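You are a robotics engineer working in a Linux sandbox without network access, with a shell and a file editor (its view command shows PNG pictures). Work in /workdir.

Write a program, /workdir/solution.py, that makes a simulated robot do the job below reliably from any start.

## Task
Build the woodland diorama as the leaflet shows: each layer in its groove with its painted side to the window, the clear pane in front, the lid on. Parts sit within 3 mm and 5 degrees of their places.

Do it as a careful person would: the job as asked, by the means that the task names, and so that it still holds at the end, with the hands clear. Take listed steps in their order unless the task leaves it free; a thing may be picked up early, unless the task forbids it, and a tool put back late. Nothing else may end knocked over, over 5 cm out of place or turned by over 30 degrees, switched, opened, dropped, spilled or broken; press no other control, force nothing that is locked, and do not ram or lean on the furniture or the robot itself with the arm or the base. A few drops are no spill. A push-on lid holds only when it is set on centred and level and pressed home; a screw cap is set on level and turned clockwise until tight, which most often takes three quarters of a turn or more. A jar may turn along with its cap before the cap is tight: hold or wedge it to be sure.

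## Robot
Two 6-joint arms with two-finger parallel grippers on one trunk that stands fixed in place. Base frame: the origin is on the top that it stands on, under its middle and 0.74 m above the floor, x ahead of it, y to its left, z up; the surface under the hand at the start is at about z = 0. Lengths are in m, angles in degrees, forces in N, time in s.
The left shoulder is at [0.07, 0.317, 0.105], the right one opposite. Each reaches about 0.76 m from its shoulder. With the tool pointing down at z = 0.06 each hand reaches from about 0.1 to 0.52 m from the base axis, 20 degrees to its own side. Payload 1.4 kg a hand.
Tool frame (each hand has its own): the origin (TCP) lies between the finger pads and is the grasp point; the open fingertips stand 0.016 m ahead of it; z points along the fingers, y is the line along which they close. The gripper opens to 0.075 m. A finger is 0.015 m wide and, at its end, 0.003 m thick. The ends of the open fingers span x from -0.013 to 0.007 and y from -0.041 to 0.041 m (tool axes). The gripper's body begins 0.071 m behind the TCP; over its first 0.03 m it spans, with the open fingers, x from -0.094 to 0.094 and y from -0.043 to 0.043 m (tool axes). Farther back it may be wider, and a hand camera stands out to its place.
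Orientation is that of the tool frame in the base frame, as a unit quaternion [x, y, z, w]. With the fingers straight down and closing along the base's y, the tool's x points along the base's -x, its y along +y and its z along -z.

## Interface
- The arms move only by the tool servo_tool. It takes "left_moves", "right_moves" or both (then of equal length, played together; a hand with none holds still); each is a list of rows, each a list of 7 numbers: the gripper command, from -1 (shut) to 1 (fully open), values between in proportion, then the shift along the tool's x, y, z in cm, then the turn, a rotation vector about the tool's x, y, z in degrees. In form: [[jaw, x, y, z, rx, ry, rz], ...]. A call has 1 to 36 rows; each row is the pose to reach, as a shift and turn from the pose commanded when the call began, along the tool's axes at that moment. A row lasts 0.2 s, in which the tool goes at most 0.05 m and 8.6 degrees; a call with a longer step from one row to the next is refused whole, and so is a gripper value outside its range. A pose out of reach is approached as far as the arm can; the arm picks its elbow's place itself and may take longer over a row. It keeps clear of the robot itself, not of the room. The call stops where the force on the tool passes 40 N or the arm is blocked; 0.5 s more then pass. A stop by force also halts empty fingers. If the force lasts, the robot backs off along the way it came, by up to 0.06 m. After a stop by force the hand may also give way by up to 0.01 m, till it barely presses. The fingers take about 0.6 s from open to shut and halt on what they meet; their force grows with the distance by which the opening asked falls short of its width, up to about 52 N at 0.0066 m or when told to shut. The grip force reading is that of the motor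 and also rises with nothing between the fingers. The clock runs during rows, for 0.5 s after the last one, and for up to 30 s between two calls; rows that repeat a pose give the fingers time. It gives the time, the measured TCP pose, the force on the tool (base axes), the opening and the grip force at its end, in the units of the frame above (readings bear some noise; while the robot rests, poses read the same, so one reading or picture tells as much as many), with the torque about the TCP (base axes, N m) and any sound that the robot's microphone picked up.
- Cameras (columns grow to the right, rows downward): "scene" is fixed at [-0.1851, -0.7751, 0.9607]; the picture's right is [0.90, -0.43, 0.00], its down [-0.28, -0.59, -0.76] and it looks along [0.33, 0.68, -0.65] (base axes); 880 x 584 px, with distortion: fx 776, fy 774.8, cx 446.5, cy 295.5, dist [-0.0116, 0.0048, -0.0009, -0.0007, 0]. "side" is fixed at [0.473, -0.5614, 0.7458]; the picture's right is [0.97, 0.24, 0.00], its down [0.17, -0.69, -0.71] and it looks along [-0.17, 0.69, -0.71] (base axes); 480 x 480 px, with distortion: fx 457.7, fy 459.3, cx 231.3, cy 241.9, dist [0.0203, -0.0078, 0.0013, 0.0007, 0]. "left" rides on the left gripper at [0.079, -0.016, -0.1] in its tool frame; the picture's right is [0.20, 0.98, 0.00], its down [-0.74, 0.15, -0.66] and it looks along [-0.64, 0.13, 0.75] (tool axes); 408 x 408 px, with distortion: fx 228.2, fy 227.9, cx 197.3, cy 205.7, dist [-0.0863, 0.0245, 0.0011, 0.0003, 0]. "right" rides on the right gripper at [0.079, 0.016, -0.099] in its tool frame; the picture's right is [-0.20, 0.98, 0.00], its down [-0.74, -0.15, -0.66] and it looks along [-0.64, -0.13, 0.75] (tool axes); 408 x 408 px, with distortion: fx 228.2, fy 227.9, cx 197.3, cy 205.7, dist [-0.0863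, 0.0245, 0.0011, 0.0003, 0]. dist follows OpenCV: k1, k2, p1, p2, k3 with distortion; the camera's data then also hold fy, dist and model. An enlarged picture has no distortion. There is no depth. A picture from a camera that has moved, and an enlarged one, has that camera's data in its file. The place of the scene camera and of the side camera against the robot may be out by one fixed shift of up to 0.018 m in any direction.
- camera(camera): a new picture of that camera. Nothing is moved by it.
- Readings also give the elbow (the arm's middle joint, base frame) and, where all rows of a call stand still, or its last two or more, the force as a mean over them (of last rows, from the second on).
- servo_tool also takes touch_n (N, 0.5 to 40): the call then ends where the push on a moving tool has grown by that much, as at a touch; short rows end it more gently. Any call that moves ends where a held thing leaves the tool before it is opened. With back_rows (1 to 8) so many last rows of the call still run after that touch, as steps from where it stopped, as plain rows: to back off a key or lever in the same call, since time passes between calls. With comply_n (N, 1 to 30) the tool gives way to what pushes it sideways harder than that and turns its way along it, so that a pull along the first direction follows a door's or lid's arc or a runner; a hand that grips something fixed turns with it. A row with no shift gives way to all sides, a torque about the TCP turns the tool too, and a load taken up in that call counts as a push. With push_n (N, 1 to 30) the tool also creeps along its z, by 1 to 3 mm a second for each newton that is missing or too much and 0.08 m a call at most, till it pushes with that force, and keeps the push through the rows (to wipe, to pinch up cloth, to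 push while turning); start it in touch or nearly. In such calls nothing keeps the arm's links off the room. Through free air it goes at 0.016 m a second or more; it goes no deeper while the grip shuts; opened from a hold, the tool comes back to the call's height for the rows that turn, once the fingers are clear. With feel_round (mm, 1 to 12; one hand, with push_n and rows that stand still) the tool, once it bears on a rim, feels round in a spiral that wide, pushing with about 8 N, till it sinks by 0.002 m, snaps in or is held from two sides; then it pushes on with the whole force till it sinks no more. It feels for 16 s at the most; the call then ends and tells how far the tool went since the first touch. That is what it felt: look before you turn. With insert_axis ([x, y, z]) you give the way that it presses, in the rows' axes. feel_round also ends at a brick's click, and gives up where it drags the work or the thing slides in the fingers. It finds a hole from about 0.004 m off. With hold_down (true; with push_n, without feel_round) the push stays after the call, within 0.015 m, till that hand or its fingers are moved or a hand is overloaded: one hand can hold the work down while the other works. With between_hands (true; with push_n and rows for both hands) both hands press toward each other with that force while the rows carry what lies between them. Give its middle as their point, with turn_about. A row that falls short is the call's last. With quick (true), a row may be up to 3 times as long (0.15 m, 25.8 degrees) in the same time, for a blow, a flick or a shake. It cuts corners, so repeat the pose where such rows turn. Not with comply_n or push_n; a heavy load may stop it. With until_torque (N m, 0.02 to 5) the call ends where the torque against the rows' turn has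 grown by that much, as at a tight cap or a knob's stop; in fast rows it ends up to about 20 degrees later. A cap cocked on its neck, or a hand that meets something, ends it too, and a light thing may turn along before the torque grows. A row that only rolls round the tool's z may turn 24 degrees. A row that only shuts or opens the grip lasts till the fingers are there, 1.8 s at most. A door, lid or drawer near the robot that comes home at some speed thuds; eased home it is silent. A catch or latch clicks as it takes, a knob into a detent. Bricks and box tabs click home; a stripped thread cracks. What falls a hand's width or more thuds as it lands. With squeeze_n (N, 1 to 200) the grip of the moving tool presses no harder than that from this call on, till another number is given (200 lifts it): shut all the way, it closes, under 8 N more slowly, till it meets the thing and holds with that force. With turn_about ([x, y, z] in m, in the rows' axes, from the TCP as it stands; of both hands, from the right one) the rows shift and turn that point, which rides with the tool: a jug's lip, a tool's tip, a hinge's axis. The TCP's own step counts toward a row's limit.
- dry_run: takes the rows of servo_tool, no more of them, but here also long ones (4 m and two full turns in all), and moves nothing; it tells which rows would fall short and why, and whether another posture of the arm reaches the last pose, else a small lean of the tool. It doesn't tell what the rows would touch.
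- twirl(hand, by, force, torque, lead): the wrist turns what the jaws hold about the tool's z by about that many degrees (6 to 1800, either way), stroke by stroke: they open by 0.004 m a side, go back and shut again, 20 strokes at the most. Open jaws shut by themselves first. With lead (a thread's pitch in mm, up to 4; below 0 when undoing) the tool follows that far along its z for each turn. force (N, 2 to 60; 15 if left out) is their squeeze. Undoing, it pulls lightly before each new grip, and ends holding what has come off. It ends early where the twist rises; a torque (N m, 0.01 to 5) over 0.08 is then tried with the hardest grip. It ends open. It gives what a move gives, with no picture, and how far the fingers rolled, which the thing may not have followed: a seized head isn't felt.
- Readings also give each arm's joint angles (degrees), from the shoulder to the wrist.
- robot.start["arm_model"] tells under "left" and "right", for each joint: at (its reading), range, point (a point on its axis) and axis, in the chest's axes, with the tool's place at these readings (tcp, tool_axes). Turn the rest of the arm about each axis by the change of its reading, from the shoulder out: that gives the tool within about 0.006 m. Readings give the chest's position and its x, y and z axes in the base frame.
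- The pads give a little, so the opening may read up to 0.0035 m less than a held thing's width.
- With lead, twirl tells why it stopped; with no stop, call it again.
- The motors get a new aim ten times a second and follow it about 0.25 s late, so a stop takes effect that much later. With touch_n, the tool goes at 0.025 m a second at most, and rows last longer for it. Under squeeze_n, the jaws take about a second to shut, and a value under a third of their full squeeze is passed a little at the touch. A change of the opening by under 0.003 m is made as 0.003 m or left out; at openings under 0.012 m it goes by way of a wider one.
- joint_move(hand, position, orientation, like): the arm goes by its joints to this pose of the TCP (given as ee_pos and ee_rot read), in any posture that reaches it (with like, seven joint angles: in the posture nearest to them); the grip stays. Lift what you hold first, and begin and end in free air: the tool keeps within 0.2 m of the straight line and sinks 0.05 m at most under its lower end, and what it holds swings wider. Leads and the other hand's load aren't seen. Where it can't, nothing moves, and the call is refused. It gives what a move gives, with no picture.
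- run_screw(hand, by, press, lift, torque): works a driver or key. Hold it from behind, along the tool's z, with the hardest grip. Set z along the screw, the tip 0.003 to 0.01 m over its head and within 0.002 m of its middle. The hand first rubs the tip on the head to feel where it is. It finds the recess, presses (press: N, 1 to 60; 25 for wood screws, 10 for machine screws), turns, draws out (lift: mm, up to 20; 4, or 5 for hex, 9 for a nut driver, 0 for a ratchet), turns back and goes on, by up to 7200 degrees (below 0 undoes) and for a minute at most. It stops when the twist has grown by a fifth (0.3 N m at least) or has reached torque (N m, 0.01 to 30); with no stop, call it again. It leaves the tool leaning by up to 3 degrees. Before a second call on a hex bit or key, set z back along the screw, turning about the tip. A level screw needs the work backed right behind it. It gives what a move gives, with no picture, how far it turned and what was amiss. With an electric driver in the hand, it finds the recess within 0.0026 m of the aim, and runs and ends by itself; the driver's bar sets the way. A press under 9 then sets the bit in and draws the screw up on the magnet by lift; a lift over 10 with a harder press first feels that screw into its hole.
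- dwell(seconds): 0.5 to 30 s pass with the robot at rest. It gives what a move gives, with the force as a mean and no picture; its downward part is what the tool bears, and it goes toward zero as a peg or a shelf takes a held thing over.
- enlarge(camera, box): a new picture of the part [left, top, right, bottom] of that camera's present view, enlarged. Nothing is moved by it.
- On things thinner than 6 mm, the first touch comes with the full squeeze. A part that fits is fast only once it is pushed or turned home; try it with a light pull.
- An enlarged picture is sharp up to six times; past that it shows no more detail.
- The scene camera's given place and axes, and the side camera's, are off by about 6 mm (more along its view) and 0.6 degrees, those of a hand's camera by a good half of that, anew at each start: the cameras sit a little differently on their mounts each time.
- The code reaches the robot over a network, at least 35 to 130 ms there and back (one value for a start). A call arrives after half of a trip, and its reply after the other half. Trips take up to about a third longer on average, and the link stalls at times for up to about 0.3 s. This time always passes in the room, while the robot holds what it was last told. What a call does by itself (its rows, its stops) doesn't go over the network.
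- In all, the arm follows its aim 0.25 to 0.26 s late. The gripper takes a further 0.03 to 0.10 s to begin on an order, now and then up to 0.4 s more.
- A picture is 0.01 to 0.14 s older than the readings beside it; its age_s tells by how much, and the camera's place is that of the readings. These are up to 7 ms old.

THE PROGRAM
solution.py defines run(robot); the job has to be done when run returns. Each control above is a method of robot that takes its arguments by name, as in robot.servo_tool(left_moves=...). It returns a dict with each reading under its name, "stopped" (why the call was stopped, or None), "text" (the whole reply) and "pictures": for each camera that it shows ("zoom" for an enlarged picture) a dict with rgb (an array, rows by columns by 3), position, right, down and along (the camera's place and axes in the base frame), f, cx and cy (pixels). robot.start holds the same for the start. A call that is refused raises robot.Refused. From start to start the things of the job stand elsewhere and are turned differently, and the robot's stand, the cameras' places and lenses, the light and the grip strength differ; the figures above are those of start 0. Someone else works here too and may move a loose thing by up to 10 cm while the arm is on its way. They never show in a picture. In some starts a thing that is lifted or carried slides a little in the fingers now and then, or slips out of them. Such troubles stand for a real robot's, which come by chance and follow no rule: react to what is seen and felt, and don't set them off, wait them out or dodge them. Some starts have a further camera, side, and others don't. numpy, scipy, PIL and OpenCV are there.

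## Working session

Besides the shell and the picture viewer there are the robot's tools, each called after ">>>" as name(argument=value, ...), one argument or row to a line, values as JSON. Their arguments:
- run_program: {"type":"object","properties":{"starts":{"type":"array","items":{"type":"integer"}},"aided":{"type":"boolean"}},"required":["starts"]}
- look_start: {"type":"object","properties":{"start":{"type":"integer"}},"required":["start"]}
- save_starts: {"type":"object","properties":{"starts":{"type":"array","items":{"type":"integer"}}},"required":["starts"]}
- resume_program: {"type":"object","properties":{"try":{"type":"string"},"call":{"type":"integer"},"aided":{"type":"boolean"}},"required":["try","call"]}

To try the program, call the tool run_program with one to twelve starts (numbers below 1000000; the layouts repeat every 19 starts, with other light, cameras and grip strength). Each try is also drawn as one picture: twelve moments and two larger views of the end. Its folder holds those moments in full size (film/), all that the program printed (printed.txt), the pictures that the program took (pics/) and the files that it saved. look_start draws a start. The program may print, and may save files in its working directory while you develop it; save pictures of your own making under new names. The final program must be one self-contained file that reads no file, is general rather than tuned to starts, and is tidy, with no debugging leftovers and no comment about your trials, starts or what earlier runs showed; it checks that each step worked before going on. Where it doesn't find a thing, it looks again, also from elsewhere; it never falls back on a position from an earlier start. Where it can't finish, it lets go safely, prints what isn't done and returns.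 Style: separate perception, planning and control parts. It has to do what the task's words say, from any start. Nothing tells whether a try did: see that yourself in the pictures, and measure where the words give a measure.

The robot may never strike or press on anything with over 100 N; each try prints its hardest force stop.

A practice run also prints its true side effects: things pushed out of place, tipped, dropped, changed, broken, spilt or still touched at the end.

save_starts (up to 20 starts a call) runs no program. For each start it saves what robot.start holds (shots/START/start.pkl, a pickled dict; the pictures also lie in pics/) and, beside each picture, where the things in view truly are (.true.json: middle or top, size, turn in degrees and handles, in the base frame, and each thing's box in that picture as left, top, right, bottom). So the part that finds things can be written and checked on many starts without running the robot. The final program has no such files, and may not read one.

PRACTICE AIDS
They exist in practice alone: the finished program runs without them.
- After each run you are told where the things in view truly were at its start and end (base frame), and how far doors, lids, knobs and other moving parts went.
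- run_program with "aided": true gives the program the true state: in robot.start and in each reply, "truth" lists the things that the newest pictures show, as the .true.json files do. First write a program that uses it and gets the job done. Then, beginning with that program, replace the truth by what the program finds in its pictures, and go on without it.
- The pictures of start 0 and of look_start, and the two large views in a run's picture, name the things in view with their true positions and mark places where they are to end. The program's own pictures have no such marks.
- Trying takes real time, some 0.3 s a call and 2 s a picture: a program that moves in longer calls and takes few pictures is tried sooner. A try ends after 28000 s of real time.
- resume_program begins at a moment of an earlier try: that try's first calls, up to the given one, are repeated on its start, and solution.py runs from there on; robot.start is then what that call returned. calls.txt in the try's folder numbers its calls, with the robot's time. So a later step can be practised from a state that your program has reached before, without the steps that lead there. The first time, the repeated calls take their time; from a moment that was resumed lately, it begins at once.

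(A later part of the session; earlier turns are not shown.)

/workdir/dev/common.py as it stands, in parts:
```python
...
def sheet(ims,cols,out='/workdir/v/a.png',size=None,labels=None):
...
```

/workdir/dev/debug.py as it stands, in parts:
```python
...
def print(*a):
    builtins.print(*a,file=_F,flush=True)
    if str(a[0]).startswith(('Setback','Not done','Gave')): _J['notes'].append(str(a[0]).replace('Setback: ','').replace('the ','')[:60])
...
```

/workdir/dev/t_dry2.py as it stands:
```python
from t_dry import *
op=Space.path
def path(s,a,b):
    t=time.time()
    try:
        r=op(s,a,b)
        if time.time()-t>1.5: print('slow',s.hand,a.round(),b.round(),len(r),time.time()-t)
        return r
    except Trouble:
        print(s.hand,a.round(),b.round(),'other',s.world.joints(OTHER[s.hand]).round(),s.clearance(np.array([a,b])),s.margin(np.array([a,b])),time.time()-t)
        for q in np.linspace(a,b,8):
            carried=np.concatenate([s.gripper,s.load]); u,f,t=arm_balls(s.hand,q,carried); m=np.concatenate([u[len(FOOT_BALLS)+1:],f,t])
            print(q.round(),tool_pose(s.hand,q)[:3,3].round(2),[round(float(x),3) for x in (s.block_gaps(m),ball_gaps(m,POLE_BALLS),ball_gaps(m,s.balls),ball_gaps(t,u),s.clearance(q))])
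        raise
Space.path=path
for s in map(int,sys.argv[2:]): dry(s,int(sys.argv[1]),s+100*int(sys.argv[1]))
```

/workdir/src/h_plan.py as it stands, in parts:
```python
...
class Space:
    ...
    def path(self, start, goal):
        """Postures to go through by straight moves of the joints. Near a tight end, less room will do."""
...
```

```bash
cd /workdir && cat src/h_plan.py
```

```text
# ======================================================================
# Planning: keeping clear, and paths
# ======================================================================

PATH_CLEARANCE, TRACK_CLEARANCE = 0.022, 0.001


def raised(swivel):
    """A posture high above everything."""
    return np.array([swivel, -10.0, 85, 70, 0, 0])


def ball_gaps(some, others):
    """The least gap between two sets of balls, or stacks of such sets."""
    a, b = some[..., :3], np.swapaxes(others[..., :3], -1, -2)
    squares = np.square(a).sum(-1)[..., None] + np.square(b).sum(-2)[..., None, :] - 2 * a @ b
    return (np.sqrt(squares.clip(0)) - some[..., 3:] - others[..., None, :, 3]).min((-1, -2))


@lru_cache(maxsize=None)
def part_balls(name):
    """Balls that fill the main block of a part."""
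    middle, half = MODELS[name].blocks[0]
    radius = half.min()
    grid = corners(*(np.linspace(radius - size, size - radius, int(np.ceil((size - radius) / 0.009)) + 1)
                     for size in half))
    return move_balls(middle, np.c_[grid, np.full(len(grid), radius)])


def room_blocks(world):
    """The table, walls just beyond all that is known to be in the room, and the space where missing things may stand."""
    points = np.concatenate([[(0.5, 0, 0), *ARM_FOOT.values()]] + [
        apply(world.pose(name), MODELS[name].bounds) for name in world.riders(None)])
    sides = np.concatenate([points[:, 1:2] + both(0.14)] + [
        view.pose[1:2, 3:] + both(0.11 * (name in HANDS)) for name, view in world.cameras.items()])
    far, left, right = points[:, 0].max(), sides.max(), sides.min()
    blocks = [block(both(2), both(2), (-1, 0)), block((far, 2), both(2), both(2)),
              block(both(2), (left, 2), both(2)), block(both(2), (-2, right), both(2))]
    if world.missing:
        blocks.append(block((0.2, 2), both(2), (0, POST_TOP)))
    return blocks


class Space:
    """The room that one arm has, with its fingers at some opening."""

    def __init__(self, world, hand, opening, without=(), partner=None):
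        """Things, or the other hand, named in without do not count; partner stands in for the other arm."""
        self.world, self.hand, self.gripper = world, hand, gripper_balls(hand, opening)
        held = world.riders(hand)
        self.load = np.concatenate([np.zeros((0, 4))] + [
            move_balls(world.relative(name, hand), part_balls(name)) for name in held if name not in without])
        blocks = room_blocks(world) + [(world.pose(name) @ middle, half) for name in world.things
                                       if name not in without and name not in held
                                       for middle, half in MODELS[name].blocks]
        into = inverse(np.array([middle for middle, _ in blocks]))
        self.turns = into[:, :3, :3].transpose(1, 0, 2).reshape(-1, 3).astype(np.float32)
        self.shifts = into[:, :3, 3].T.reshape(-1, 1).astype(np.float32)
        self.halves = np.array([half for _, half in blocks]).T.reshape(-1, 1).astype(np.float32)
        if partner is None:
            other = OTHER[hand]
            partner = move_balls(pose(ARM_FOOT[other]), FOOT_BALLS) if other in without else world.robot_balls(other)
        self.balls = np.concatenate([POLE_BALLS, partner])

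    def block_gaps(self, balls):
        centres = balls[..., :3].reshape(-1, 3).T.astype(np.float32)
        beyond = (np.abs(self.turns @ centres + self.shifts) - self.halves).clip(0)
        squares = np.square(beyond).reshape(3, -1, centres.shape[1]).sum(0).min(0)
        return (np.sqrt(squares).reshape(balls.shape[:-1]) - balls[..., 3]).min(-1)

    def clearance(self, joints):
        carried = np.concatenate([self.gripper, self.load])
        upper, fore, tool = arm_balls(self.hand, joints, carried)
        moving = np.concatenate([upper[..., len(FOOT_BALLS) + 1:, :], fore, tool], -2)
        outer = tool[..., np.linalg.norm(carried[:, :3] - WRIST_IN_TOOL, axis=1) > 0.125, :]
        own = np.minimum(ball_gaps(tool, upper) + 0.005, ball_gaps(outer, fore) + 0.02)
        return np.min([self.block_gaps(moving), ball_gaps(moving, self.balls), own], 0)

    def margin(self, joints):
        return joint_margin(joints - self.world.bend(self.hand, joints))

    def path(self, start, goal):
        """Postures to go through by straight moves of the joints. Near a tight end, less room will do."""
        ends = np.array([start, goal])
        end_clearance, end_margin = self.clearance(ends), self.margin(ends).min()

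        def free(a, b):
            joints = np.linspace(a, b, int(np.abs((b - a) * [1, 1, 1, 0.6, 0.5, 0.3]).sum() / 2) + 2)
            for part in joints[1::4], np.delete(joints, np.s_[1::4], 0):
                from_ends = np.linalg.norm(part[:, None] - ends, axis=2)
                needed = (end_clearance - 0.002 + room * from_ends / 50).min(1).clip(None, room)
                if self.margin(part).min() < min(2, end_margin - 0.5) or (self.clearance(part) < needed).any():
                    return False
            return True

        for room in PATH_CLEARANCE, PATH_CLEARANCE / 2:
            for share, back in product((0, 0.3, 0.6, 1), (0, 8, 16)):
                a, b = (end + share * (raised(end[0]) - end) - back * np.eye(6)[1] for end in ends)
                if free(start, a) and free(b, goal) and free(a, b):
                    return shortened([start, a, b, goal], free)
            path = grow_trees(start, goal, free)
            if path:
                return shortened(path, free)
        raise Trouble(f"the {self.hand} arm has no free path")


def grow_trees(start, goal, free):
    """Join two postures by growing a random tree of paths from each."""
    trees = [[start]], [[goal]]
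    known = np.array([start, goal, raised(start[0])])

    def nearest(tree, target):
        return tree[np.linalg.norm([branch[-1] for branch in tree] - target, axis=1).argmin()]

    for attempt in range(2000):
        room = 20 + attempt / 25
        target = RANDOM.uniform(np.maximum(known.min(0) - room, JOINT_LOW), np.minimum(known.max(0) + room, JOINT_HIGH))
        branch = nearest(trees[attempt % 2], target)
        new = branch[-1] + unit(target - branch[-1]) * RANDOM.choice((4, 10, 20, 40))
        if free(branch[-1], new):
            trees[attempt % 2].append(branch + [new])
            facing = nearest(trees[1 - attempt % 2], new)
            if free(new, facing[-1]):
                path = branch + [new] + facing[::-1]
                return path[::-1] if attempt % 2 else path
    return None


def shortened(path, free):
    kept, index = [path[0]], 0
    while index < len(path) - 1:
        index = next((k for k in range(len(path) - 1, index + 1, -1) if free(path[index], path[k])), index + 1)
        kept.append(path[index])
    return kept


# ======================================================================
# Planning: grips, the tracks along which parts are lifted and set in,
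# and passing a layer from hand to hand
# ======================================================================

# tools: poses of the tool on the part.
Grips = namedtuple("Grips", "tools costs")
# wide, narrow: openings for taking and letting go. lifting, seating: heights above the stand or the
# seat, with the lean that is possible there; at the last three the part is free.
Handling = namedtuple("Handling", "grips width wide narrow lifting seating releases")
BACK_OFF, HANDOVER_COST, BARRED = 0.045, 7.0, 1e6


def layer_grips():
    """Pinches near an edge, with the tool tilted in the layer's plane."""
    depth, found = 0.012, []
    edges = [(shift(z=LAYER_HEIGHT), (0, 0.025, 0.048), range(-45, 66, 5)),
             (turn("y", 180), (0, 0.04), range(-45, 46, 15))]
    edges += [(shift(side * LAYER_HALF, 0, 0.087) @ turn("y", side * 90), (0,), range(-60, 61, 10)) for side in both(1)]
    for edge, offsets, tilts in edges:
        for offset, flip, tilt in product(sorted({way * size for size in offsets for way in both(1)}), (0, 180), tilts):
            tool = edge @ shift(offset, 0, -depth) @ turn("z", flip) @ turn("y", 180 + tilt) @ shift(z=-PINCH)
            found.append((tool, 30 * abs(offset) + (tilt / 50) ** 2))
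    return Grips(*map(np.array, zip(*found)))


def lid_grips():
    """Pinches on the knob that keep the gripper off the rest of the lid."""
    yaws, tilts = np.array(list(product(range(0, 360, 15), range(-60, 61, 5)))).T
    tools = shift(z=KNOB_MIDDLE) @ turn("z", yaws) @ turn("y", 180 + tilts) @ shift(z=-PINCH)
    balls = move_balls(tools, gripper_balls("left", 2 * KNOB_RADIUS))
    clear = (balls[..., 2] - balls[..., 3]).min(1) > LID_HEIGHT + 0.004
    return Grips(tools[clear], (tilts[clear] / 30) ** 2)


LAYER_HANDLING = Handling(
    layer_grips(), 2 * LAYER_FACE, wide=0.036, narrow=0.013, releases=(0.002, 0.007, 0.013, 0.02),
    lifting=[(0, 0), (0.016, 0), (0.022, 3), (0.029, 9), (0.039, 15), (0.05, 18)],
    seating=[(0.04, 1), (0.06, 2.5), (0.071, 5.5), (0.08, 9), (0.088, 12), (0.102, 18), (0.115, 24)])
LID_HANDLING = Handling(
    lid_grips(), 2 * KNOB_RADIUS, wide=0.06, narrow=0.05, releases=(-0.002,),
    lifting=[(0, 0), (0.01, 0), (0.018, 0), (0.025, 2), (0.035, 5), (0.05, 10)],
    seating=[(0.008, 0), (0.016, 0), (0.024, 0), (0.031, 1), (0.04, 3), (0.05, 6)])


def handling_of(name):
    return LID_HANDLING if name == "lid" else LAYER_HANDLING


def rising_tracks(hand, name, base, profile):
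    """Ways for a part to rise from a pose, each with a cost.

    The wrist cannot point straight down far above the table, so the part may lean: about its
    length as far as the profile (heights and angles) lets it, and higher up about the wrist's axis.
    """
    heights, angles = np.array(profile, float).T
    across = unit(np.cross(base[:3, 3] - ARM_FOOT[hand], UP))
    along = base[:3, 0] * np.sign(base[:3, 0] @ across)
    filling = part_balls(name)[:, :3] @ base[:3, :3].T
    ways = [(share, share * angles[:, None] * along) for share in (0, 0.33, 0.66, 1)]
    ways += [(share, share * (angles[:, None] - 12).clip(0) * across) for share in (0.5, 1.1)]
    for share, turns in ways:
        leans = pose(rotation=Rotation.from_rotvec(turns, degrees=True).as_matrix())
        dip = filling[:, 2].min() - apply(leans, filling)[..., 2].min(1)
        yield pose(base[:3, 3] + (heights + dip)[:, None] * UP) @ leans @ pose(rotation=base[:3, :3]), 2 * share


def track_costs(space, track, tools, least_margin):
    """For each grip, how awkward it is to take a part along a track."""
    joints = solve_joints(space.hand, track[None] @ tools[:, None])
    margin, clearance = space.margin(joints).min(1), np.full(len(tools), -1.0)
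    for index in np.nonzero(margin > least_margin)[0]:
        clearance[index] = space.clearance(joints[index, [0, 1, -3, -1]]).min()
    costs = (8 - margin).clip(0) / 2.5 + (0.005 - clearance).clip(0) * 800
    return np.where(clearance > TRACK_CLEARANCE, costs, BARRED)


def best_tracks(space, name, options, tools, least_margin):
    """For each grip, the cheapest of some tracks and its cost."""
    costs, tracks = np.full(len(tools), BARRED), [None] * len(tools)
    for track, extra in sorted(options, key=lambda option: option[1]):
        hopeful = np.nonzero(costs > extra + 0.3)[0]
        if len(hopeful) and space.block_gaps(move_balls(track[-3:], part_balls(name))).min() > 0.002:
            for index, cost in zip(hopeful, extra + track_costs(space, track, tools[hopeful], least_margin)):
                if cost < costs[index]:
                    costs[index], tracks[index] = cost, track
    return costs, tracks


def lifting_tracks(world, hand, name, tools, least_margin=2.5):
    """Tracks that lift a part above its neighbours or, failing that, just out of its stand."""
    handling, base = handling_of(name), world.pose(name)
    space = Space(world, hand, handling.wide, (name, OTHER[hand]))
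    crowded = any(gap(base, world.pose(other))[0] < 0.1 for other in LAYERS if other != name and other in world.things)
    options = [(track, cost + 3 * crowded) for track, cost in rising_tracks(hand, name, base, handling.lifting)]
    if crowded:
        options += rising_tracks(hand, name, base, handling.lifting + [(0.075, 20), (0.1, 25), (0.122, 30)])
    return best_tracks(space, name, options, tools, least_margin)


def seating_tracks(world, hand, name, tools, least_margin=2.5):
    """Tracks from where a part is let go, at or a little above its seat, to the air above the case."""
    handling, seat = handling_of(name), world.pose("case") @ SEATS[name]
    space = Space(world, hand, handling.narrow, (name, OTHER[hand]))
    options = [(track, 1.5 * cost + 150 * release) for release in handling.releases
               for track, cost in rising_tracks(hand, name, seat, [(release, 0)] + handling.seating)]
    return best_tracks(space, name, options, tools, least_margin)


def lifting_track(world, hand, name, tool):
    """The tool's poses for lifting a part with a chosen grip."""
    track = lifting_tracks(world, hand, name, tool[None], -1)[1][0]
    if track is None:
        raise Trouble(f"the {name} is out of reach")
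    return track @ tool


def seating_track(world, hand, name, tool):
    """The tool's poses for seating a part with a chosen grip, from the last to the first, or None."""
    track = seating_tracks(world, hand, name, tool[None], 0.5)[1][0]
    return None if track is None else track @ tool


@lru_cache(maxsize=None)
def meeting_places():
    """Poses for a layer between the arms, and each hand's joint margin there with each grip."""
    count = 1200
    x, y, z, yaw, lean, swing = RANDOM.uniform((0.2, -0.15, 0.2, -140, -10, -70), (0.45, 0.15, 0.42, -40, 110, 70),
                                               (count, 6)).T
    places = on_table(x, y, yaw, z) @ turn("x", lean) @ turn("y", swing) @ shift(z=-LAYER_HEIGHT / 2)
    return places, {hand: np.array([joint_margin(solve_joints(hand, places @ tool))
                                    for tool in LAYER_HANDLING.grips.tools]) for hand in HANDS}


def gripper_shadows(tools):
    """The cells of a layer's plane that the gripper sweeps, with some room, on its way to each grip."""
    cell, size = 0.005, 150
    shadows = np.zeros((len(tools), size, size), np.uint8)
    balls = np.unique(np.r_[gripper_balls("left", 0.0), [(*WRIST_IN_TOOL, 0.06)]] * [1, 0, 1, 1], axis=0)
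    for shadow, tool in zip(shadows, tools):
        for x, _, z, radius in move_balls(tool @ shift(z=[0, -BACK_OFF / 2, -BACK_OFF]), balls).reshape(-1, 4) / cell:
            cv2.circle(shadow, (round(x + size / 2), round(z + size / 2)), round(radius + 1.6), 1, -1)
    return shadows.reshape(len(tools), -1).astype(np.float32)


@lru_cache(maxsize=None)
def grip_shadows():
    return gripper_shadows(LAYER_HANDLING.grips.tools)


@lru_cache(maxsize=None)
def passing_costs(giver):
    """The cost of passing a layer from each grip of one hand to each grip of the other."""
    margins = meeting_places()[1]
    shared = (margins[giver] > 12).astype(np.float32) @ (margins[OTHER[giver]] > 12).T
    apart = grip_shadows() @ grip_shadows().T == 0
    return np.where(apart & (shared >= 8), HANDOVER_COST + 20 / (shared + 1), BARRED)


def finishing_costs(seating, handovers):
    """For each hand and grip, the cost of seating a layer with at most so many handovers."""
    costs = seating
    for _ in range(handovers):
        costs = {hand: np.minimum(seating[hand],
                                  (passing_costs(hand) + LAYER_HANDLING.grips.costs + costs[OTHER[hand]]).min(1))
                 for hand in HANDS}
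    return costs


def choose_grip(world, name):
    """The hand that should pick a part up, and the tool's pose on the part."""
    grips = handling_of(name).grips
    lifting = {hand: lifting_tracks(world, hand, name, grips.tools)[0] + grips.costs for hand in HANDS}
    seating = {hand: seating_tracks(world, hand, name, grips.tools)[0] for hand in HANDS}
    costs = np.array([lifting[hand] + seating[hand] for hand in HANDS])
    if name in LAYERS and costs.min() > HANDOVER_COST:
        finishing = finishing_costs(seating, 2)
        costs = np.array([lifting[hand] + finishing[hand] for hand in HANDS])
    if costs.min() >= BARRED:
        raise Trouble(f"no grip takes the {name} to its place")
    hand, index = np.unravel_index(costs.argmin(), costs.shape)
    return HANDS[hand], grips.tools[index]


def plan_handover(world, giver, name):
    """Where the giver should hold a layer out, and the other hand's grip on it."""
    taker, grips, handling = OTHER[giver], LAYER_HANDLING.grips, LAYER_HANDLING
    holding = world.relative(giver, name)
    seating = {hand: seating_tracks(world, hand, name, grips.tools)[0] for hand in HANDS}
    costs = finishing_costs(seating, 1)[taker] + grips.costs
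    costs += grip_shadows() @ gripper_shadows([holding])[0] / 4
    places, margins = meeting_places()
    giving = solve_joints(giver, places @ holding)
    giver_space = Space(world, giver, handling.wide, [taker])
    for index in np.argsort(costs)[:20]:
        ease = np.minimum(margins[taker][index], joint_margin(giving)).clip(None, 20)
        ease = np.where(ease > 8, ease + 10 * places[:, 2, 2], -BARRED)
        for place in np.argsort(-ease)[:12]:
            if costs[index] >= BARRED or ease[place] <= -BARRED:
                break
            taking = solve_joints(taker, places[place] @ grips.tools[index] @ shift(z=[0, -BACK_OFF]))
            leaving = solve_joints(giver, places[place] @ holding @ shift(z=[0, -BACK_OFF]))
            partner = np.concatenate(arm_balls(giver, giving[place], giver_space.gripper))
            taker_space = Space(world, taker, handling.wide, [name], partner)
            if (min(joint_margin(taking).min(), joint_margin(leaving).min()) > 6
                    and giver_space.clearance(leaving).min() > 0.03 and taker_space.clearance(taking).min() > 0.01):
                return places[place], grips.tools[index]
    raise Trouble(f"the {name} cannot be passed to the other hand")


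# ======================================================================
# Planning: where a hand's camera should look from
# ======================================================================

def skeleton(hand, joints):
    """A few points along an arm."""
    shoulder, elbow, pitch, _, tool = arm_frames(hand, joints)
    return np.concatenate([apply(shoulder, [(0, 0, 0.16), (0, 0, UPPER_ARM)]), apply(elbow, [(0.12, 0, FOREARM_RISE)]),
                           apply(pitch, [(0, 0, 0), (WRIST_LINK, 0, 0.05)]), apply(tool, [(0, 0, -0.1), (0, 0, -0.02)])], -2)


@lru_cache(maxsize=None)
def sample_postures(hand):
    joints = RANDOM.uniform((-100, -70, 40, 0, -70, -110), (100, 40, 165, 82, 70, 110), (40000, 6))
    return joints[(joint_margin(joints) > 6) & (tool_pose(hand, joints)[:, 2, 3] > 0.14)]


def viewpoint(world, hand, points, liking, partner_postures=()):
    """A posture from which a hand's camera sees some points.

    liking rates the directions from the points to the camera. The other arm is about to go
    through partner_postures, and will be in the last of them while the camera looks.
    """
    other, view = OTHER[hand], world.cameras[hand]
    joints = np.r_[[world.joints(hand)], sample_postures(hand)]
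    cameras = tool_pose(hand, joints) @ world.mount(hand)
    pixels = view.pixels((points - cameras[:, None, :3, 3]) @ cameras[:, :3, :3])
    shown = view.holds(pixels, 15) & (pixels[..., 1] < 0.7 * view.size[1])
    away = cameras[:, :3, 3] - points.mean(0)
    stops = np.array([world.joints(other), *partner_postures])
    passing = np.concatenate([stops] + [np.linspace(a, b, 6) for a, b in zip(stops, stops[1:])])
    room = cKDTree(skeleton(other, passing).reshape(-1, 3)).query(skeleton(hand, joints))[0].min(1)
    merit = (liking(unit(away)) - 4 * np.abs(np.linalg.norm(away, axis=1) - 0.3) - 60 * (0.19 - room).clip(0)
             - np.linalg.norm(joints - joints[0], axis=1) / 400)
    merit[0] += 0.3
    partner = np.concatenate(arm_balls(other, stops, gripper_balls(other, 0.03)[::2]), -2)
    space = Space(world, hand, FULL_OPENING, partner=partner.reshape(-1, 4))
    best, best_merit = None, -np.inf
    for index in np.argsort(-merit - 4 * shown.mean(1)):
        if merit[index] + 4 * shown[index].mean() <= best_merit:
            break
        eye = cameras[index, :3, 3]
        balls = np.concatenate([partner[-1], POLE_BALLS, *arm_balls(hand, joints[index], space.gripper)])
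        total = merit[index] + 4 * (shown[index] & ~behind_balls(points - eye, balls - (*eye, 0))).mean()
        if total > best_merit and space.clearance(joints[index]) > (0.032 if index else PATH_CLEARANCE):
            best, best_merit = joints[index], total
    if best is None:
        raise Trouble(f"the {hand} hand has nowhere to look from")
    return best
```

```bash
cd /workdir && for f in common debug xlib x3 drops t_fall v_fall v_clue show sub; do echo "#### $f"; cat dev/$f.py; done; cat dev/dry.sh; ls runs | tr '\n' ' '; df -h . | tail -1
```

```text
#### common
import sys,glob,json,pickle,os
def load_src(g,upto=None):
    for f in sorted(glob.glob('/workdir/src/*.py')):
        exec(compile(open(f).read(),f,'exec'),g)
        if upto and os.path.basename(f).startswith(upto): break
load_src(globals())
np.set_printoptions(precision=4,suppress=True,linewidth=170)
def truth(s):
    T={}
    for f in glob.glob(f'/workdir/shots/{s%19}/pics/*.true.json'):
        for t in json.load(open(f))['things']: T[t['name']]=t
    return T
def tpose(t): return on_table(t['centre'][0],t['centre'][1],t['yaw'])
def start(s): return pickle.load(open(f'/workdir/shots/{s}/start.pkl','rb'))
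def loadlog(run): return pickle.load(open(glob.glob(f'/workdir/runs/{run}*/log.pkl')[0],'rb'))
def sheet(ims,cols,out='/workdir/v/a.png',size=None,labels=None):
    ims=[np.ascontiguousarray(i) for i in ims]
    if size: ims=[cv2.resize(i,(int(i.shape[1]*size/i.shape[0]),size),interpolation=cv2.INTER_AREA if i.shape[0]>size else cv2.INTER_CUBIC) for i in ims]
    h=max(i.shape[0] for i in ims); w=max(i.shape[1] for i in ims); rows=-(-len(ims)//cols)
    S=np.zeros((rows*h,cols*w,3),np.uint8)
    for k,i in enumerate(ims):
        i=i.copy(); cv2.putText(i,str(labels[k] if labels else k),(4,16),0,0.55,(255,0,255),2)
        S[k//cols*h:k//cols*h+i.shape[0],k%cols*w:k%cols*w+i.shape[1]]=i
    cv2.imwrite(out,S[:,:,::-1])
def overlay(view,items,k=2):
    im=cv2.resize((255*(view.rgb/255.)**.8).astype(np.uint8),None,fx=k,fy=k,interpolation=cv2.INTER_CUBIC)
    for px,al,w in items:
        for p,a,c in zip(px,al,w):
            p=(p+.5)*k-.5
            if np.abs(p).max()>1e4: continue
            cv2.line(im,tuple(((p-2*a)*16).astype(int).tolist()),tuple(((p+2*a)*16).astype(int).tolist()),(0,255,0) if c>.5 else (255,0,0),1,cv2.LINE_AA,4)
    return im
def restore(L,snap):
    w=World(L['start']); w.mean=snap['mean'].copy(); w.cov=snap['cov'].astype(float); w.places=dict(snap['places']); w.things={k:Thing(*v) for k,v in snap['things'].items()}
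    w.motors=dict(snap['motors']); w.opening=dict(snap['opening']); w.missing=set(snap.get('missing',())); return w
def logview(d):
    p=d['pose']; return View(d['camera'],dict(rgb=cv2.imdecode(d['jpg'],1),right=p[:3,0],down=p[:3,1],along=p[:3,2],position=p[:3,3],f=d['focal'][0],fy=d['focal'][1],cx=d['centre'][0],cy=d['centre'][1],dist=d['dist']),d['cast'])
def drawfit(w,view,name,P,k=1):
    e=Edges(w.sight(view,name),P,np.diag(MODEL_ERROR**2))
    if e.count<8: return overlay(view,[],k)
    e.settle(np.zeros((1,6)),np.zeros(6),np.diag(MODEL_ERROR**-2.)*100)
    return overlay(view,[(e.pixels,e.along,e.sure)],k)
#### debug


# ---- debug harness (development only)
import pickle, time, traceback, builtins
np.set_printoptions(precision=1, suppress=True, linewidth=200)
_LOG=[]; _T0=time.time(); _J={'notes':[]}; _F=open('debug.txt','w')
def print(*a):
    builtins.print(*a,file=_F,flush=True)
    if str(a[0]).startswith(('Setback','Not done','Gave')): _J['notes'].append(str(a[0]).replace('Setback: ','').replace('the ','')[:60])
def _tw(m): return np.round(pose_to_twist(m)*[1000,1000,1000,57.3,57.3,57.3],1)+0.0
def _wrap(cls,name,after=None,before=None):
    f=getattr(cls,name,None)
    if f is None: return
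    def g(self,*a,**k):
        if before: before(self,*a,**k)
        r=f(self,*a,**k)
        if after: after(self,r,*a,**k)
        return r
    setattr(cls,name,g)
_views={}
def _fit(w,f,view,name,*a,**k):
    if not hasattr(view,'_d'): view._d=dict(camera=view.camera,cast=view.cast,jpg=cv2.imencode('.jpg',view.rgb,[1,92,cv2.IMWRITE_JPEG_SAMPLING_FACTOR,cv2.IMWRITE_JPEG_SAMPLING_FACTOR_444])[1],pose=view.pose,focal=view.focal,centre=view.centre,dist=view.dist)
    st=RANDOM.bit_generator.state
    c=w.sight(view,name).colour_match(f.pose) if f.count else []
    RANDOM.bit_generator.state=st
    print(f'    fit#{len(_LOG)} {view.camera} {name} {f.score:.2f} n{f.count} c{np.mean(c) if len(c) else -1:.2f}/{len(c)}',_tw(inverse(w.in_camera(view.camera,name)())@f.pose))
    _LOG.append(dict(view=view._d,name=name,fit=tuple(f),world=_snap(w),call=_J['n']))
def _snap(w): return dict(mean=w.mean.copy(),cov=w.cov.astype(np.float32),places=dict(w.places),things={k:tuple(v) for k,v in w.things.items()},missing=set(w.missing),motors=dict(w.motors),opening=dict(w.opening),mounts=w.mounts)
_wrap(World,'fit',_fit)
_wrap(Job,'__init__',lambda j,r,*a:_J.update(j=j))
_ALL=[c for c in list(globals().values()) if isinstance(c,type) and c.__name__ in('Job','Scout','Hands','Builder')]
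for _c in _ALL:
  for _n in ('survey','pick','seat','hand_over','take_stock','press_home','locate','set_down','stand_up','check_seated','find_part','pick_up','finish'):
    _wrap(_c,_n,before=lambda j,*a,_n=_n,**k:print(f'{_n} {[x for x in a if isinstance(x,str)]} t={j.arms.readings["time_s"]} real={time.time()-_T0:.0f} call={_J["n"]}'))
  _wrap(_c,'watch',lambda j,r,name,*a,**k:print('  off seat',_tw(inverse(SEATS[name])@j.world.relative(name,'case')),'in hand',_tw(twist_to_pose(j.world.value(name)))))
  def _grip(j,r,hand,name):
    t=j.world.relative(hand,name); print('  grip',hand,'pinch',apply(t,[0,0,PINCH])*1000,'z',t[:3,2].round(2).tolist(),'w',j.arms.readings[hand+'_width'],j.arms.readings[hand+'_grasp_force'])
  _wrap(_c,'close_on',_grip)
  _wrap(_c,'check_seated',lambda j,r,name:(print('  SEATED',name,_tw(inverse(SEATS[name])@j.world.relative(name,'case')))))
  _wrap(_c,'survey',lambda j,r:[print('  ',n,t.parent,_tw(j.world.relative(n,t.parent))) for n,t in j.world.things.items()])
_wrap(Arms,'settle',lambda s,r,*a,**k:print(f'  settled {r*1000:.1f} in',_J['n']-_J['s']),lambda *a,**k:_J.update(s=_J['n']))
class _Spy:
    def __init__(s,r): s._r=r; _J['n']=0; _J['calls']=[]
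    def __getattr__(s,n):
        f=getattr(s._r,n)
        if n in('start','Refused'): return f
        def g(**k):
            z=f(**k); _J['n']+=1
            if n=='servo_tool':
                h='left' if 'left_moves' in k else 'right'; a=_J['j'].arms; row=np.array(k[h+'_moves'][-1]); aim=a.aim[h]@twist_to_pose(np.r_[row[1:4]/100,np.radians(row[4:])])
                print(f'      call{_J["n"]} {h} rows{len(k[h+"_moves"])} lag',solve_joints(h,aim)-solve_joints(h,read_pose(z,h)),f'strain {gap(aim,read_pose(z,h))[0]*1000:.1f}','F',z[h+'_ft_force'],'w',z[h+'_width'],z['stopped'] or '')
                extra=[l for l in z['text'].split('\n') if not l.startswith(('left_','right_','chest','time_s','truth')) and l.strip() and 'joints allow' not in l]
                if extra: print('      TEXT',' / '.join(extra)[:400])
                _J['calls'].append((k,aim,{a:b for a,b in z.items() if a not in('pictures','text')},_J['n']))
            if z.get('truth') and z.get('pictures'): _J.setdefault('truth',[]).append((_J['n'],z['truth']))
            return z
        return g
_run=run
def _revive(robot,name):
    """A Job in the state in which an earlier try ended."""
    import glob
    L=pickle.load(open(glob.glob(f'/workdir/runs/{name}/log.pkl')[0],'rb')); now=robot.start
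    robot.start=L['start']; j=Job(robot); w=j.world; s=L['end']; _J['start']=L['start']
    w.mean=s['mean'].copy(); w.cov=s['cov'].astype(float); w.places=dict(s['places']); w.things={k:Thing(*v) for k,v in s['things'].items()}; w.motors=dict(s['motors']); w.opening=dict(s['opening']); w.missing=set(s['missing'])
    a=j.arms
    if 'arms' in L: a.aim,a.jaw=L['arms']
    else:
        for k,_,z,n in L['calls']:
            h='left' if 'left_moves' in k else 'right'; row=np.array(k[h+'_moves'][-1]); a.aim[h]=a.aim[h]@twist_to_pose(np.r_[row[1:4]/100,np.radians(row[4:])]); a.jaw[h]=row[0]
            if z['stopped']: a.aim={h:read_pose(z,h) for h in HANDS}
    a.readings=now if 'left_ee_pos' in now else L['calls'][-1][2]; w.note_readings(a.readings)
    j.done=[n for n in SEATS if w.things.get(n) and w.things[n].parent=='case']
    return j
def run(robot):
    try: _run(_Spy(robot))
    except Exception as e: print(traceback.format_exc()[-900:]); _J['notes'].append('EXC '+repr(e)[:100])
    w=_J['j'].world
    for h in HANDS: print(h,*[f'{k} {np.round(w.value((h,k)),2).tolist()}' for k in ('offset','sag','slack')],_tw(twist_to_pose(w.value((h,'mount')))))
    pickle.dump(dict(log=_LOG,calls=_J['calls'],truth=_J.get('truth'),end=_snap(w),arms=(_J['j'].arms.aim,_J['j'].arms.jaw),start=_J.get('start') or dict(robot.start)),open('log.pkl','wb'))
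    builtins.print(f'done={len(_J["j"].done)} real={time.time()-_T0:.0f} cpu={time.process_time():.0f} calls={_J["n"]}',' | '.join(_J['notes'])[-500:])
#### xlib
def best_tool(w,h,tools,opening,without):
    sp=Space(w,h,opening,without); best=None
    for T in tools:
        q=solve_joints(h,shift(z=[.008,.04])@T); m=min(sp.margin(q).min(),15)+1000*min(sp.clearance(q).min(),.005)
        if best is None or m>best[0]: best=(m,T)
    print('best tool',best[0]); return best[1]
def down(p,yaw,tilt=0): return pose(p)@turn('z',yaw)@turn('y',180+tilt)@shift(z=-FINGERTIP)
_shots=[]
def shot(j,cam,n=None):
    v=j.eyes.close_up(cam,[n]) if n else j.eyes.whole(cam); _shots.append(cv2.resize(v.rgb,(int(v.rgb.shape[1]*300/v.rgb.shape[0]),300),interpolation=cv2.INTER_AREA))
    W=max(s.shape[1] for s in _shots); ims=[np.pad(s,((0,0),(0,W-s.shape[1]),(0,0))) for s in _shots]; c=4 if W<350 else 3; ims+=[ims[0]*0]*(-len(ims)%c)
    cv2.imwrite('/workdir/v/x.png',np.vstack([np.hstack(ims[i:i+c]) for i in range(0,len(ims),c)])[:,:,::-1]); cv2.imwrite('x.png',np.vstack([np.hstack(ims[i:i+c]) for i in range(0,len(ims),c)])[:,:,::-1])
#### x3
# collects glimpses of parts let go in mid-carry
_rg=np.random.default_rng(int(time.time()*1e6)%2**32); _D={'left':None}
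_send=Arms.send
def _dropping(a,hand,aims,**k):
    if _D['left'] is not None and a.world.riders(hand):
        if _D['left']<len(aims):
            n=_D['left']; _D['left']=None; aims=list(aims[max(0,n-30):n+2]) if n<=30 else (_send(a,hand,aims[:n-10]),list(aims[n-10:n+2]))[1]; aims+=aims[-1:]*2
            tw=pose_to_twist(inverse(a.aim[hand])@np.array(aims)); jaw=np.full(len(aims),-1.); jaw[-5:]=.3 if 'lid' in a.world.riders(hand) else -.3
            a.readings=a.robot.servo_tool(**{hand+'_moves':np.c_[jaw,100*tw[:,:3],np.degrees(tw[:,3:])].tolist()}); a.aim[hand]=aims[-1]
            if a.readings['stopped']: a.aim_at_readings()
            a.open_to(hand,.07); a.open_to(hand,0); raise Stopped('INJECTED')
        _D['left']-=len(aims)
    return _send(a,hand,aims,**k)
Arms.send=_dropping
def _vd(view): return dict(camera=view.camera,cast=view.cast,jpg=cv2.imencode('.png',view.rgb)[1],pose=view.pose,focal=view.focal,centre=view.centre,dist=view.dist)
def _run(robot):
    j=Job(robot); j.survey(); w,a=j.world,j.arms; out=[]
    for n in [_rg.choice(['blue layer','clear pane']),*_rg.choice(list(LAYERS)[1:7],2,replace=False),'lid']:
        n=str(n)
        try:
            j.pick(n); _D['left']=int(_rg.integers(3,20)); j.install(n)
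        except Trouble as t: print('T',t)
        _D['left']=None
        if not j.holder(n): continue
        P=w.pose(n); site=apply(P,MODELS[n].middle)*(1,1,0); del w.things[n]; k=len(_J['truth'])
        G=j.look_round(site)
        T=[t for _,ts in _J['truth'][k:] for t in (ts['things'] if isinstance(ts,dict) else ts) if n.split()[0] in t['name'].split() and 'board' not in t['name']]
        out.append(dict(name=n,last=P,site=site,truth=T[-1:],glimpses=[(_vd(v),_snap(x)) for v,x in G])); print('DROP',n,site*1000,T[-1:])
        pickle.dump(out,open('drops.pkl','wb'))
#### drops
from common import *
def drops(pat='017*'):
    out=[]
    for f in sorted(glob.glob(f'/workdir/runs/{pat}/drops.pkl')):
        L=pickle.load(open(f.replace('drops.pkl','log.pkl'),'rb'))
        for d in pickle.load(open(f,'rb')): d['L']={'start':L['start']}; d['run']=f.split('/')[-2]; out.append(d)
    return out
def glimpses(d): return [(logview(v),restore(d['L'],s)) for v,s in d['glimpses']]
def crop(v,w,c,r=.11,size=200,im=None):
    p=apply(inverse(w.camera_pose(v.camera)),c); px=v.pixels(p); k=size/(2*r*v.focal[0]/p[2])
    return cv2.warpAffine(v.rgb if im is None else im,np.array([[k,0,size/2-k*px[0]],[0,k,size/2-k*px[1]]]),(size,size),flags=cv2.INTER_CUBIC), lambda q:(v.pixels(apply(inverse(w.camera_pose(v.camera)),q))-px)*k+size/2
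#### t_fall
from drops import *
import time
D=drops(sys.argv[1]); out={}
for i in map(int,sys.argv[2:]):
    d=D[i]; n=d['name']; M=MODELS[n]; t0=time.time(); G=glimpses(d); C=[]
    for v,w in G:
        w.put(n,None,np.eye(4),spread(3,3)); C.append(Clues(w.sight(v,n),w.camera_pose(v.camera),M))
    t1=time.time(); P,S=likely_poses(M,C,d['site']); t=d['truth'][0]
    o=f'{i} {n[:6]} {t1-t0:.0f}+{time.time()-t1:.0f}s'
    for p,s in zip(P,S):
        e=np.linalg.norm(apply(p,(0,0,.0275 if n=='lid' else .05))-t['centre']); a=np.degrees(np.arccos(p[2,2]))-t['tilt']
        o+=f' | {s:.2f} {e*1000:.0f}mm {a:.0f}d'
    print(o,flush=True); out[i]=P
    pickle.dump(P,open(f'/tmp/fall{i}.pkl','wb'))
#### v_fall
from drops import *
D=drops(sys.argv[1]); ims=[];lab=[]
for i in map(int,sys.argv[3:]):
    d=D[i]; n=d['name']; M=MODELS[n]; P=pickle.load(open(f'/tmp/fall{i}.pkl','rb'))[0]
    for v,w in glimpses(d)[:int(sys.argv[2])]:
        im,f=crop(v,w,d['truth'][0]['centre'],.1,200)
        for p in f(apply(P,np.r_[M.points[::2],M.feet])): cv2.circle(im,tuple(p.round().clip(-1e3,1e3).astype(int).tolist()),0,(255,0,255),-1)
        ims.append(im); lab.append(i)
sheet(ims,6,labels=lab)
#### v_clue
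from drops import *
D=drops(sys.argv[1]); ims=[];lab=[]
for a in sys.argv[2:]:
    i,k=map(int,a.split(':')); d=D[i]; n=d['name']; M=MODELS[n]; v,w=glimpses(d)[k]; P=pickle.load(open(f'/tmp/fall{i}.pkl','rb'))[0]
    w.put(n,None,np.eye(4),spread(3,3)); c=Clues(w.sight(v,n),w.camera_pose(v.camera),M)
    e=(np.dstack([c.sharp[...,-1],c.sharp[...,0],.4*(c.depth==0)]).clip(0)*255).astype(np.uint8); im=v.rgb.copy()
    for p in v.pixels(apply(inverse(c.camera)@P,np.r_[M.points,M.feet])): cv2.circle(im,tuple(p.round().clip(-1e3,1e3).astype(int).tolist()),1,(255,0,255),-1)
    ims+=[cv2.resize(x,(260,240),interpolation=cv2.INTER_AREA) for x in (im,e)]; lab+=[a,'']
sheet(ims,6,labels=lab)
#### show
# show.py run idx... : overlays of logged fits (suffix r = raw)
from common import *
L=loadlog(sys.argv[1]); ims=[]
for a in sys.argv[2:]:
    e=L['log'][int(a.rstrip('r'))]; w=restore(L,e['world']); v=logview(e['view'])
    ims.append(overlay(v,[],1) if a.endswith('r') else drawfit(w,v,e['name'],e['fit'][0]))
sheet(ims,min(3,len(ims)) if len(ims)!=4 else 2,size=400,labels=sys.argv[2:])
#### sub
def sub(f,a,b):
    import glob
    f=glob.glob('/workdir/src/'+f+'*')[0] if '/' not in f else f
    s=open(f).read(); assert s.count(a)==1,(f,a,s.count(a)); open(f,'w').write(s.replace(a,b))
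export OMP_NUM_THREADS=1 OPENBLAS_NUM_THREADS=1; cd /workdir/dev
python3 t_dry2.py $1 0 1 2 3 5 6 7 8 9 > /tmp/p1.txt 2>&1 &
python3 t_dry2.py $1 10 11 12 13 14 15 16 17 18 > /tmp/p2.txt 2>&1; wait; cat /tmp/p1.txt /tmp/p2.txt
002_start12 002_start18 003_start3 004_start12 004_start5 005_start15 006_start7 008_start3 009_start12 009_start3 010_start2 010_start3 011_start0 011_start2 012_start2 013_start100 013_start101 013_start102 013_start103 013_start104 013_start105 013_start95 013_start96 014_start106 014_start107 014_start108 014_start109 014_start110 014_start111 014_start112 014_start113 014_start116 014_start117 014_start121 014_start123 015_start16 016_start16 017_start1 017_start11 017_start13 017_start18 017_start5 017_start8 /dev/vda        252G  3.9G   78G   5% /
```

```bash
cd /workdir && ls runs/014_start106 runs/014_start106/film | head -40; ls runs/014_start106/pics | tail -5; for r in 013_start95 013_start103 014_start106 014_start107 014_start112 014_start121; do echo == $r; grep -n "left the tool" -B3 runs/$r/debug.txt | cut -c1-170 | head -8; done
```

```text
runs/014_start106:
calls.txt
debug.txt
film
film.png
log.pkl
pics
printed.txt
solution.py

runs/014_start106/film:
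00_0s.png
01_22s.png
02_48s.png
03_67s.png
04_94s.png
05_116s.png
06_148s.png
07_175s.png
08_231s.png
09_276s.png
10_345s.png
11_394s.png
272_zoom.png
275_zoom.json
275_zoom.png
278_zoom.json
278_zoom.png
== 013_start95
507-      call271 right rows10 lag [ 0.1 -0.4 -0.2 -0.4 -0.1  0.1] strain 4.6 F [-0.8, -0.5, -3.6] w 0.0233 
508-      call272 right rows6 lag [ 0.1 -0.5  0.  -0.4 -0.   0.1] strain 3.8 F [0.3, 0.4, -3.4] w 0.0233 
509-seat ['lid'] t=477.7 real=513 call=272
510:      call273 right rows17 lag [ 29.5  36.9 -53.6  22.7 -13.7  17.5] strain 245.4 F [-1.4, -2.4, -1.8] w 0.0 stopped in row 6 (right hand): the held thing left the to
511:      TEXT stopped in row 6 (right hand): the held thing left the tool; the commanded pose is now the measured one
512:Setback: the right arm was stopped: stopped in row 6 (right hand): the held thing left the tool; the commanded pose is now the measured one.
== 013_start103
140-hand_over ['purple layer'] t=102.4 real=126 call=54
141-      call55 right rows2 lag [-0.2  0.2 -0.2 -0.1  0.3  0.2] strain 1.4 F [0.0, 0.1, 0.8] w 0.036 
142-      call56 right rows18 lag [ 0.   0.1 -0.1  0.4 -0.5 -0.4] strain 2.4 F [-0.9, 0.3, -1.5] w 0.036 
143:      call57 left rows22 lag [-64.8   4.4  13.7 -24.7 -35.6 -65.3] strain 420.5 F [0.4, 0.2, -0.2] w 0.0 stopped in row 5 (left hand): the held thing left the tool; t
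144:      TEXT stopped in row 5 (left hand): the held thing left the tool; the commanded pose is now the measured one
145:Setback: the left arm was stopped: stopped in row 5 (left hand): the held thing left the tool; the commanded pose is now the measured one.
== 014_start106
478-      call245 left rows10 lag [ 0.1  0.2 -0.4  0.9 -0.   0.3] strain 1.2 F [0.4, -0.9, -2.6] w 0.0036 
479-      call246 left rows6 lag [ 0.  -0.1 -0.2  0.7  0.1 -0.3] strain 1.4 F [-1.1, 0.1, -1.4] w 0.0036 
480-seat ['black layer'] t=391.9 real=512 call=246
481:      call247 left rows22 lag [-50.   33.8 -11.7 -18.5  42.8 -36.3] strain 282.2 F [0.2, -0.3, -1.4] w 0.0 stopped in row 6 (left hand): the held thing left the tool;
482:      TEXT stopped in row 6 (left hand): the held thing left the tool; the commanded pose is now the measured one
483:Setback: the left arm was stopped: stopped in row 6 (left hand): the held thing left the tool; the commanded pose is now the measured one.
== 014_start107
182-      call78 right rows11 lag [-0.1 -0.1  0.   0.3 -0.3  0.1] strain 1.7 F [0.6, 0.0, -0.3] w 0.0031 
183-      call79 right rows11 lag [ 0.2 -0.   0.   0.3 -0.4  0.3] strain 2.1 F [0.2, -0.2, 0.6] w 0.0031 
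184-seat ['teal layer'] t=154.7 real=225 call=79
185:      call80 right rows17 lag [ 7.2 15.3 -9.3 -2.9 -4.9  9.7] strain 105.9 F [0.0, -0.5, -1.2] w 0.0 stopped in row 10 (right hand): the held thing left the tool; the
186:      TEXT heard: thud / stopped in row 10 (right hand): the held thing left the tool; the commanded pose is now the measured one
187:Setback: the right arm was stopped: stopped in row 10 (right hand): the held thing left the tool; the commanded pose is now the measured one.
== 014_start112
501-      call270 right rows10 lag [ 0.  -0.1 -0.4  0.4  0.  -0. ] strain 2.4 F [-1.2, 0.6, -3.1] w 0.0234 
502-      call271 right rows6 lag [ 0.  -0.4 -0.2  0.1  0.  -0.2] strain 2.8 F [-1.0, 0.3, -2.9] w 0.0234 
503-seat ['lid'] t=452.6 real=598 call=271
504:      call272 right rows17 lag [ 61.6 -18.7   9.5  10.7 -15.8  53.8] strain 273.5 F [1.2, 0.2, -1.2] w 0.0 stopped in row 4 (right hand): the held thing left the tool
505:      TEXT stopped in row 4 (right hand): the held thing left the tool; the commanded pose is now the measured one
506:Setback: the right arm was stopped: stopped in row 4 (right hand): the held thing left the tool; the commanded pose is now the measured one.
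== 014_start121
358-  settled 0.6 in 0
359-      call180 right rows2 lag [-0.  -0.1  0.4 -0.8  0.3 -0.1] strain 1.8 F [-1.0, -3.1, 0.5] w 0.0032 
360-  grip right pinch [ 0.1 -0.  88.6] z [-0.42, 0.0, -0.91] w 0.0032 50.2
361:      call181 right rows10 lag [ 0.1 -0.2 -0.3  0.5  0.1  0.1] strain 2.8 F [0.4, -0.8, -0.9] w 0.0 stopped in row 10 (right hand): the held thing left the tool; the 
362:      TEXT stopped in row 10 (right hand): the held thing left the tool; the commanded pose is now the measured one
363-      call182 right rows2 lag [ 0.   0.  -0.1  0.1  0.   0. ] strain 0.4 F [-0.1, 0.5, -1.3] w 0.036 
364-      call183 right rows6 lag [ 0.1 -0.1 -0.   0.4  0.1  0.2] strain 2.0 F [-0.8, -2.2, -2.3] w 0.036 
365:Setback: the right arm was stopped: stopped in row 10 (right hand): the held thing left the tool; the commanded pose is now the measured one.
```

```bash
cd /workdir/dev && export OMP_NUM_THREADS=1 OPENBLAS_NUM_THREADS=1 && cat > /tmp/v1.py <<'E'
import sys; sys.path.insert(0,'/workdir/dev')
from common import *
ims=[];lab=[]
for r in '013_start95 013_start103 014_start106 014_start107 014_start112 014_start121'.split():
    fs=sorted(glob.glob(f'/workdir/runs/{r}/film/*'))
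    print(r,[os.path.basename(f) for f in fs][-4:])
    im=cv2.imread(fs[-1])[:,:,::-1]; print(im.shape); ims.append(im); lab.append(r)
sheet(ims,3,size=380,labels=lab)
E
python3 /tmp/v1.py
```

```text
013_start95 ['08_270s.png', '09_337s.png', '10_397s.png', '11_480s.png']
(400, 640, 3)
013_start103 ['08_87s.png', '09_98s.png', '10_104s.png', '11_110s.png']
(400, 640, 3)
014_start106 ['08_231s.png', '09_276s.png', '10_345s.png', '11_394s.png']
(400, 640, 3)
014_start107 ['08_111s.png', '09_125s.png', '10_145s.png', '11_158s.png']
(400, 640, 3)
014_start112 ['08_255s.png', '09_305s.png', '10_382s.png', '11_454s.png']
(400, 640, 3)
014_start121 ['08_274s.png', '09_324s.png', '10_405s.png', '11_499s.png']
(400, 640, 3)
```

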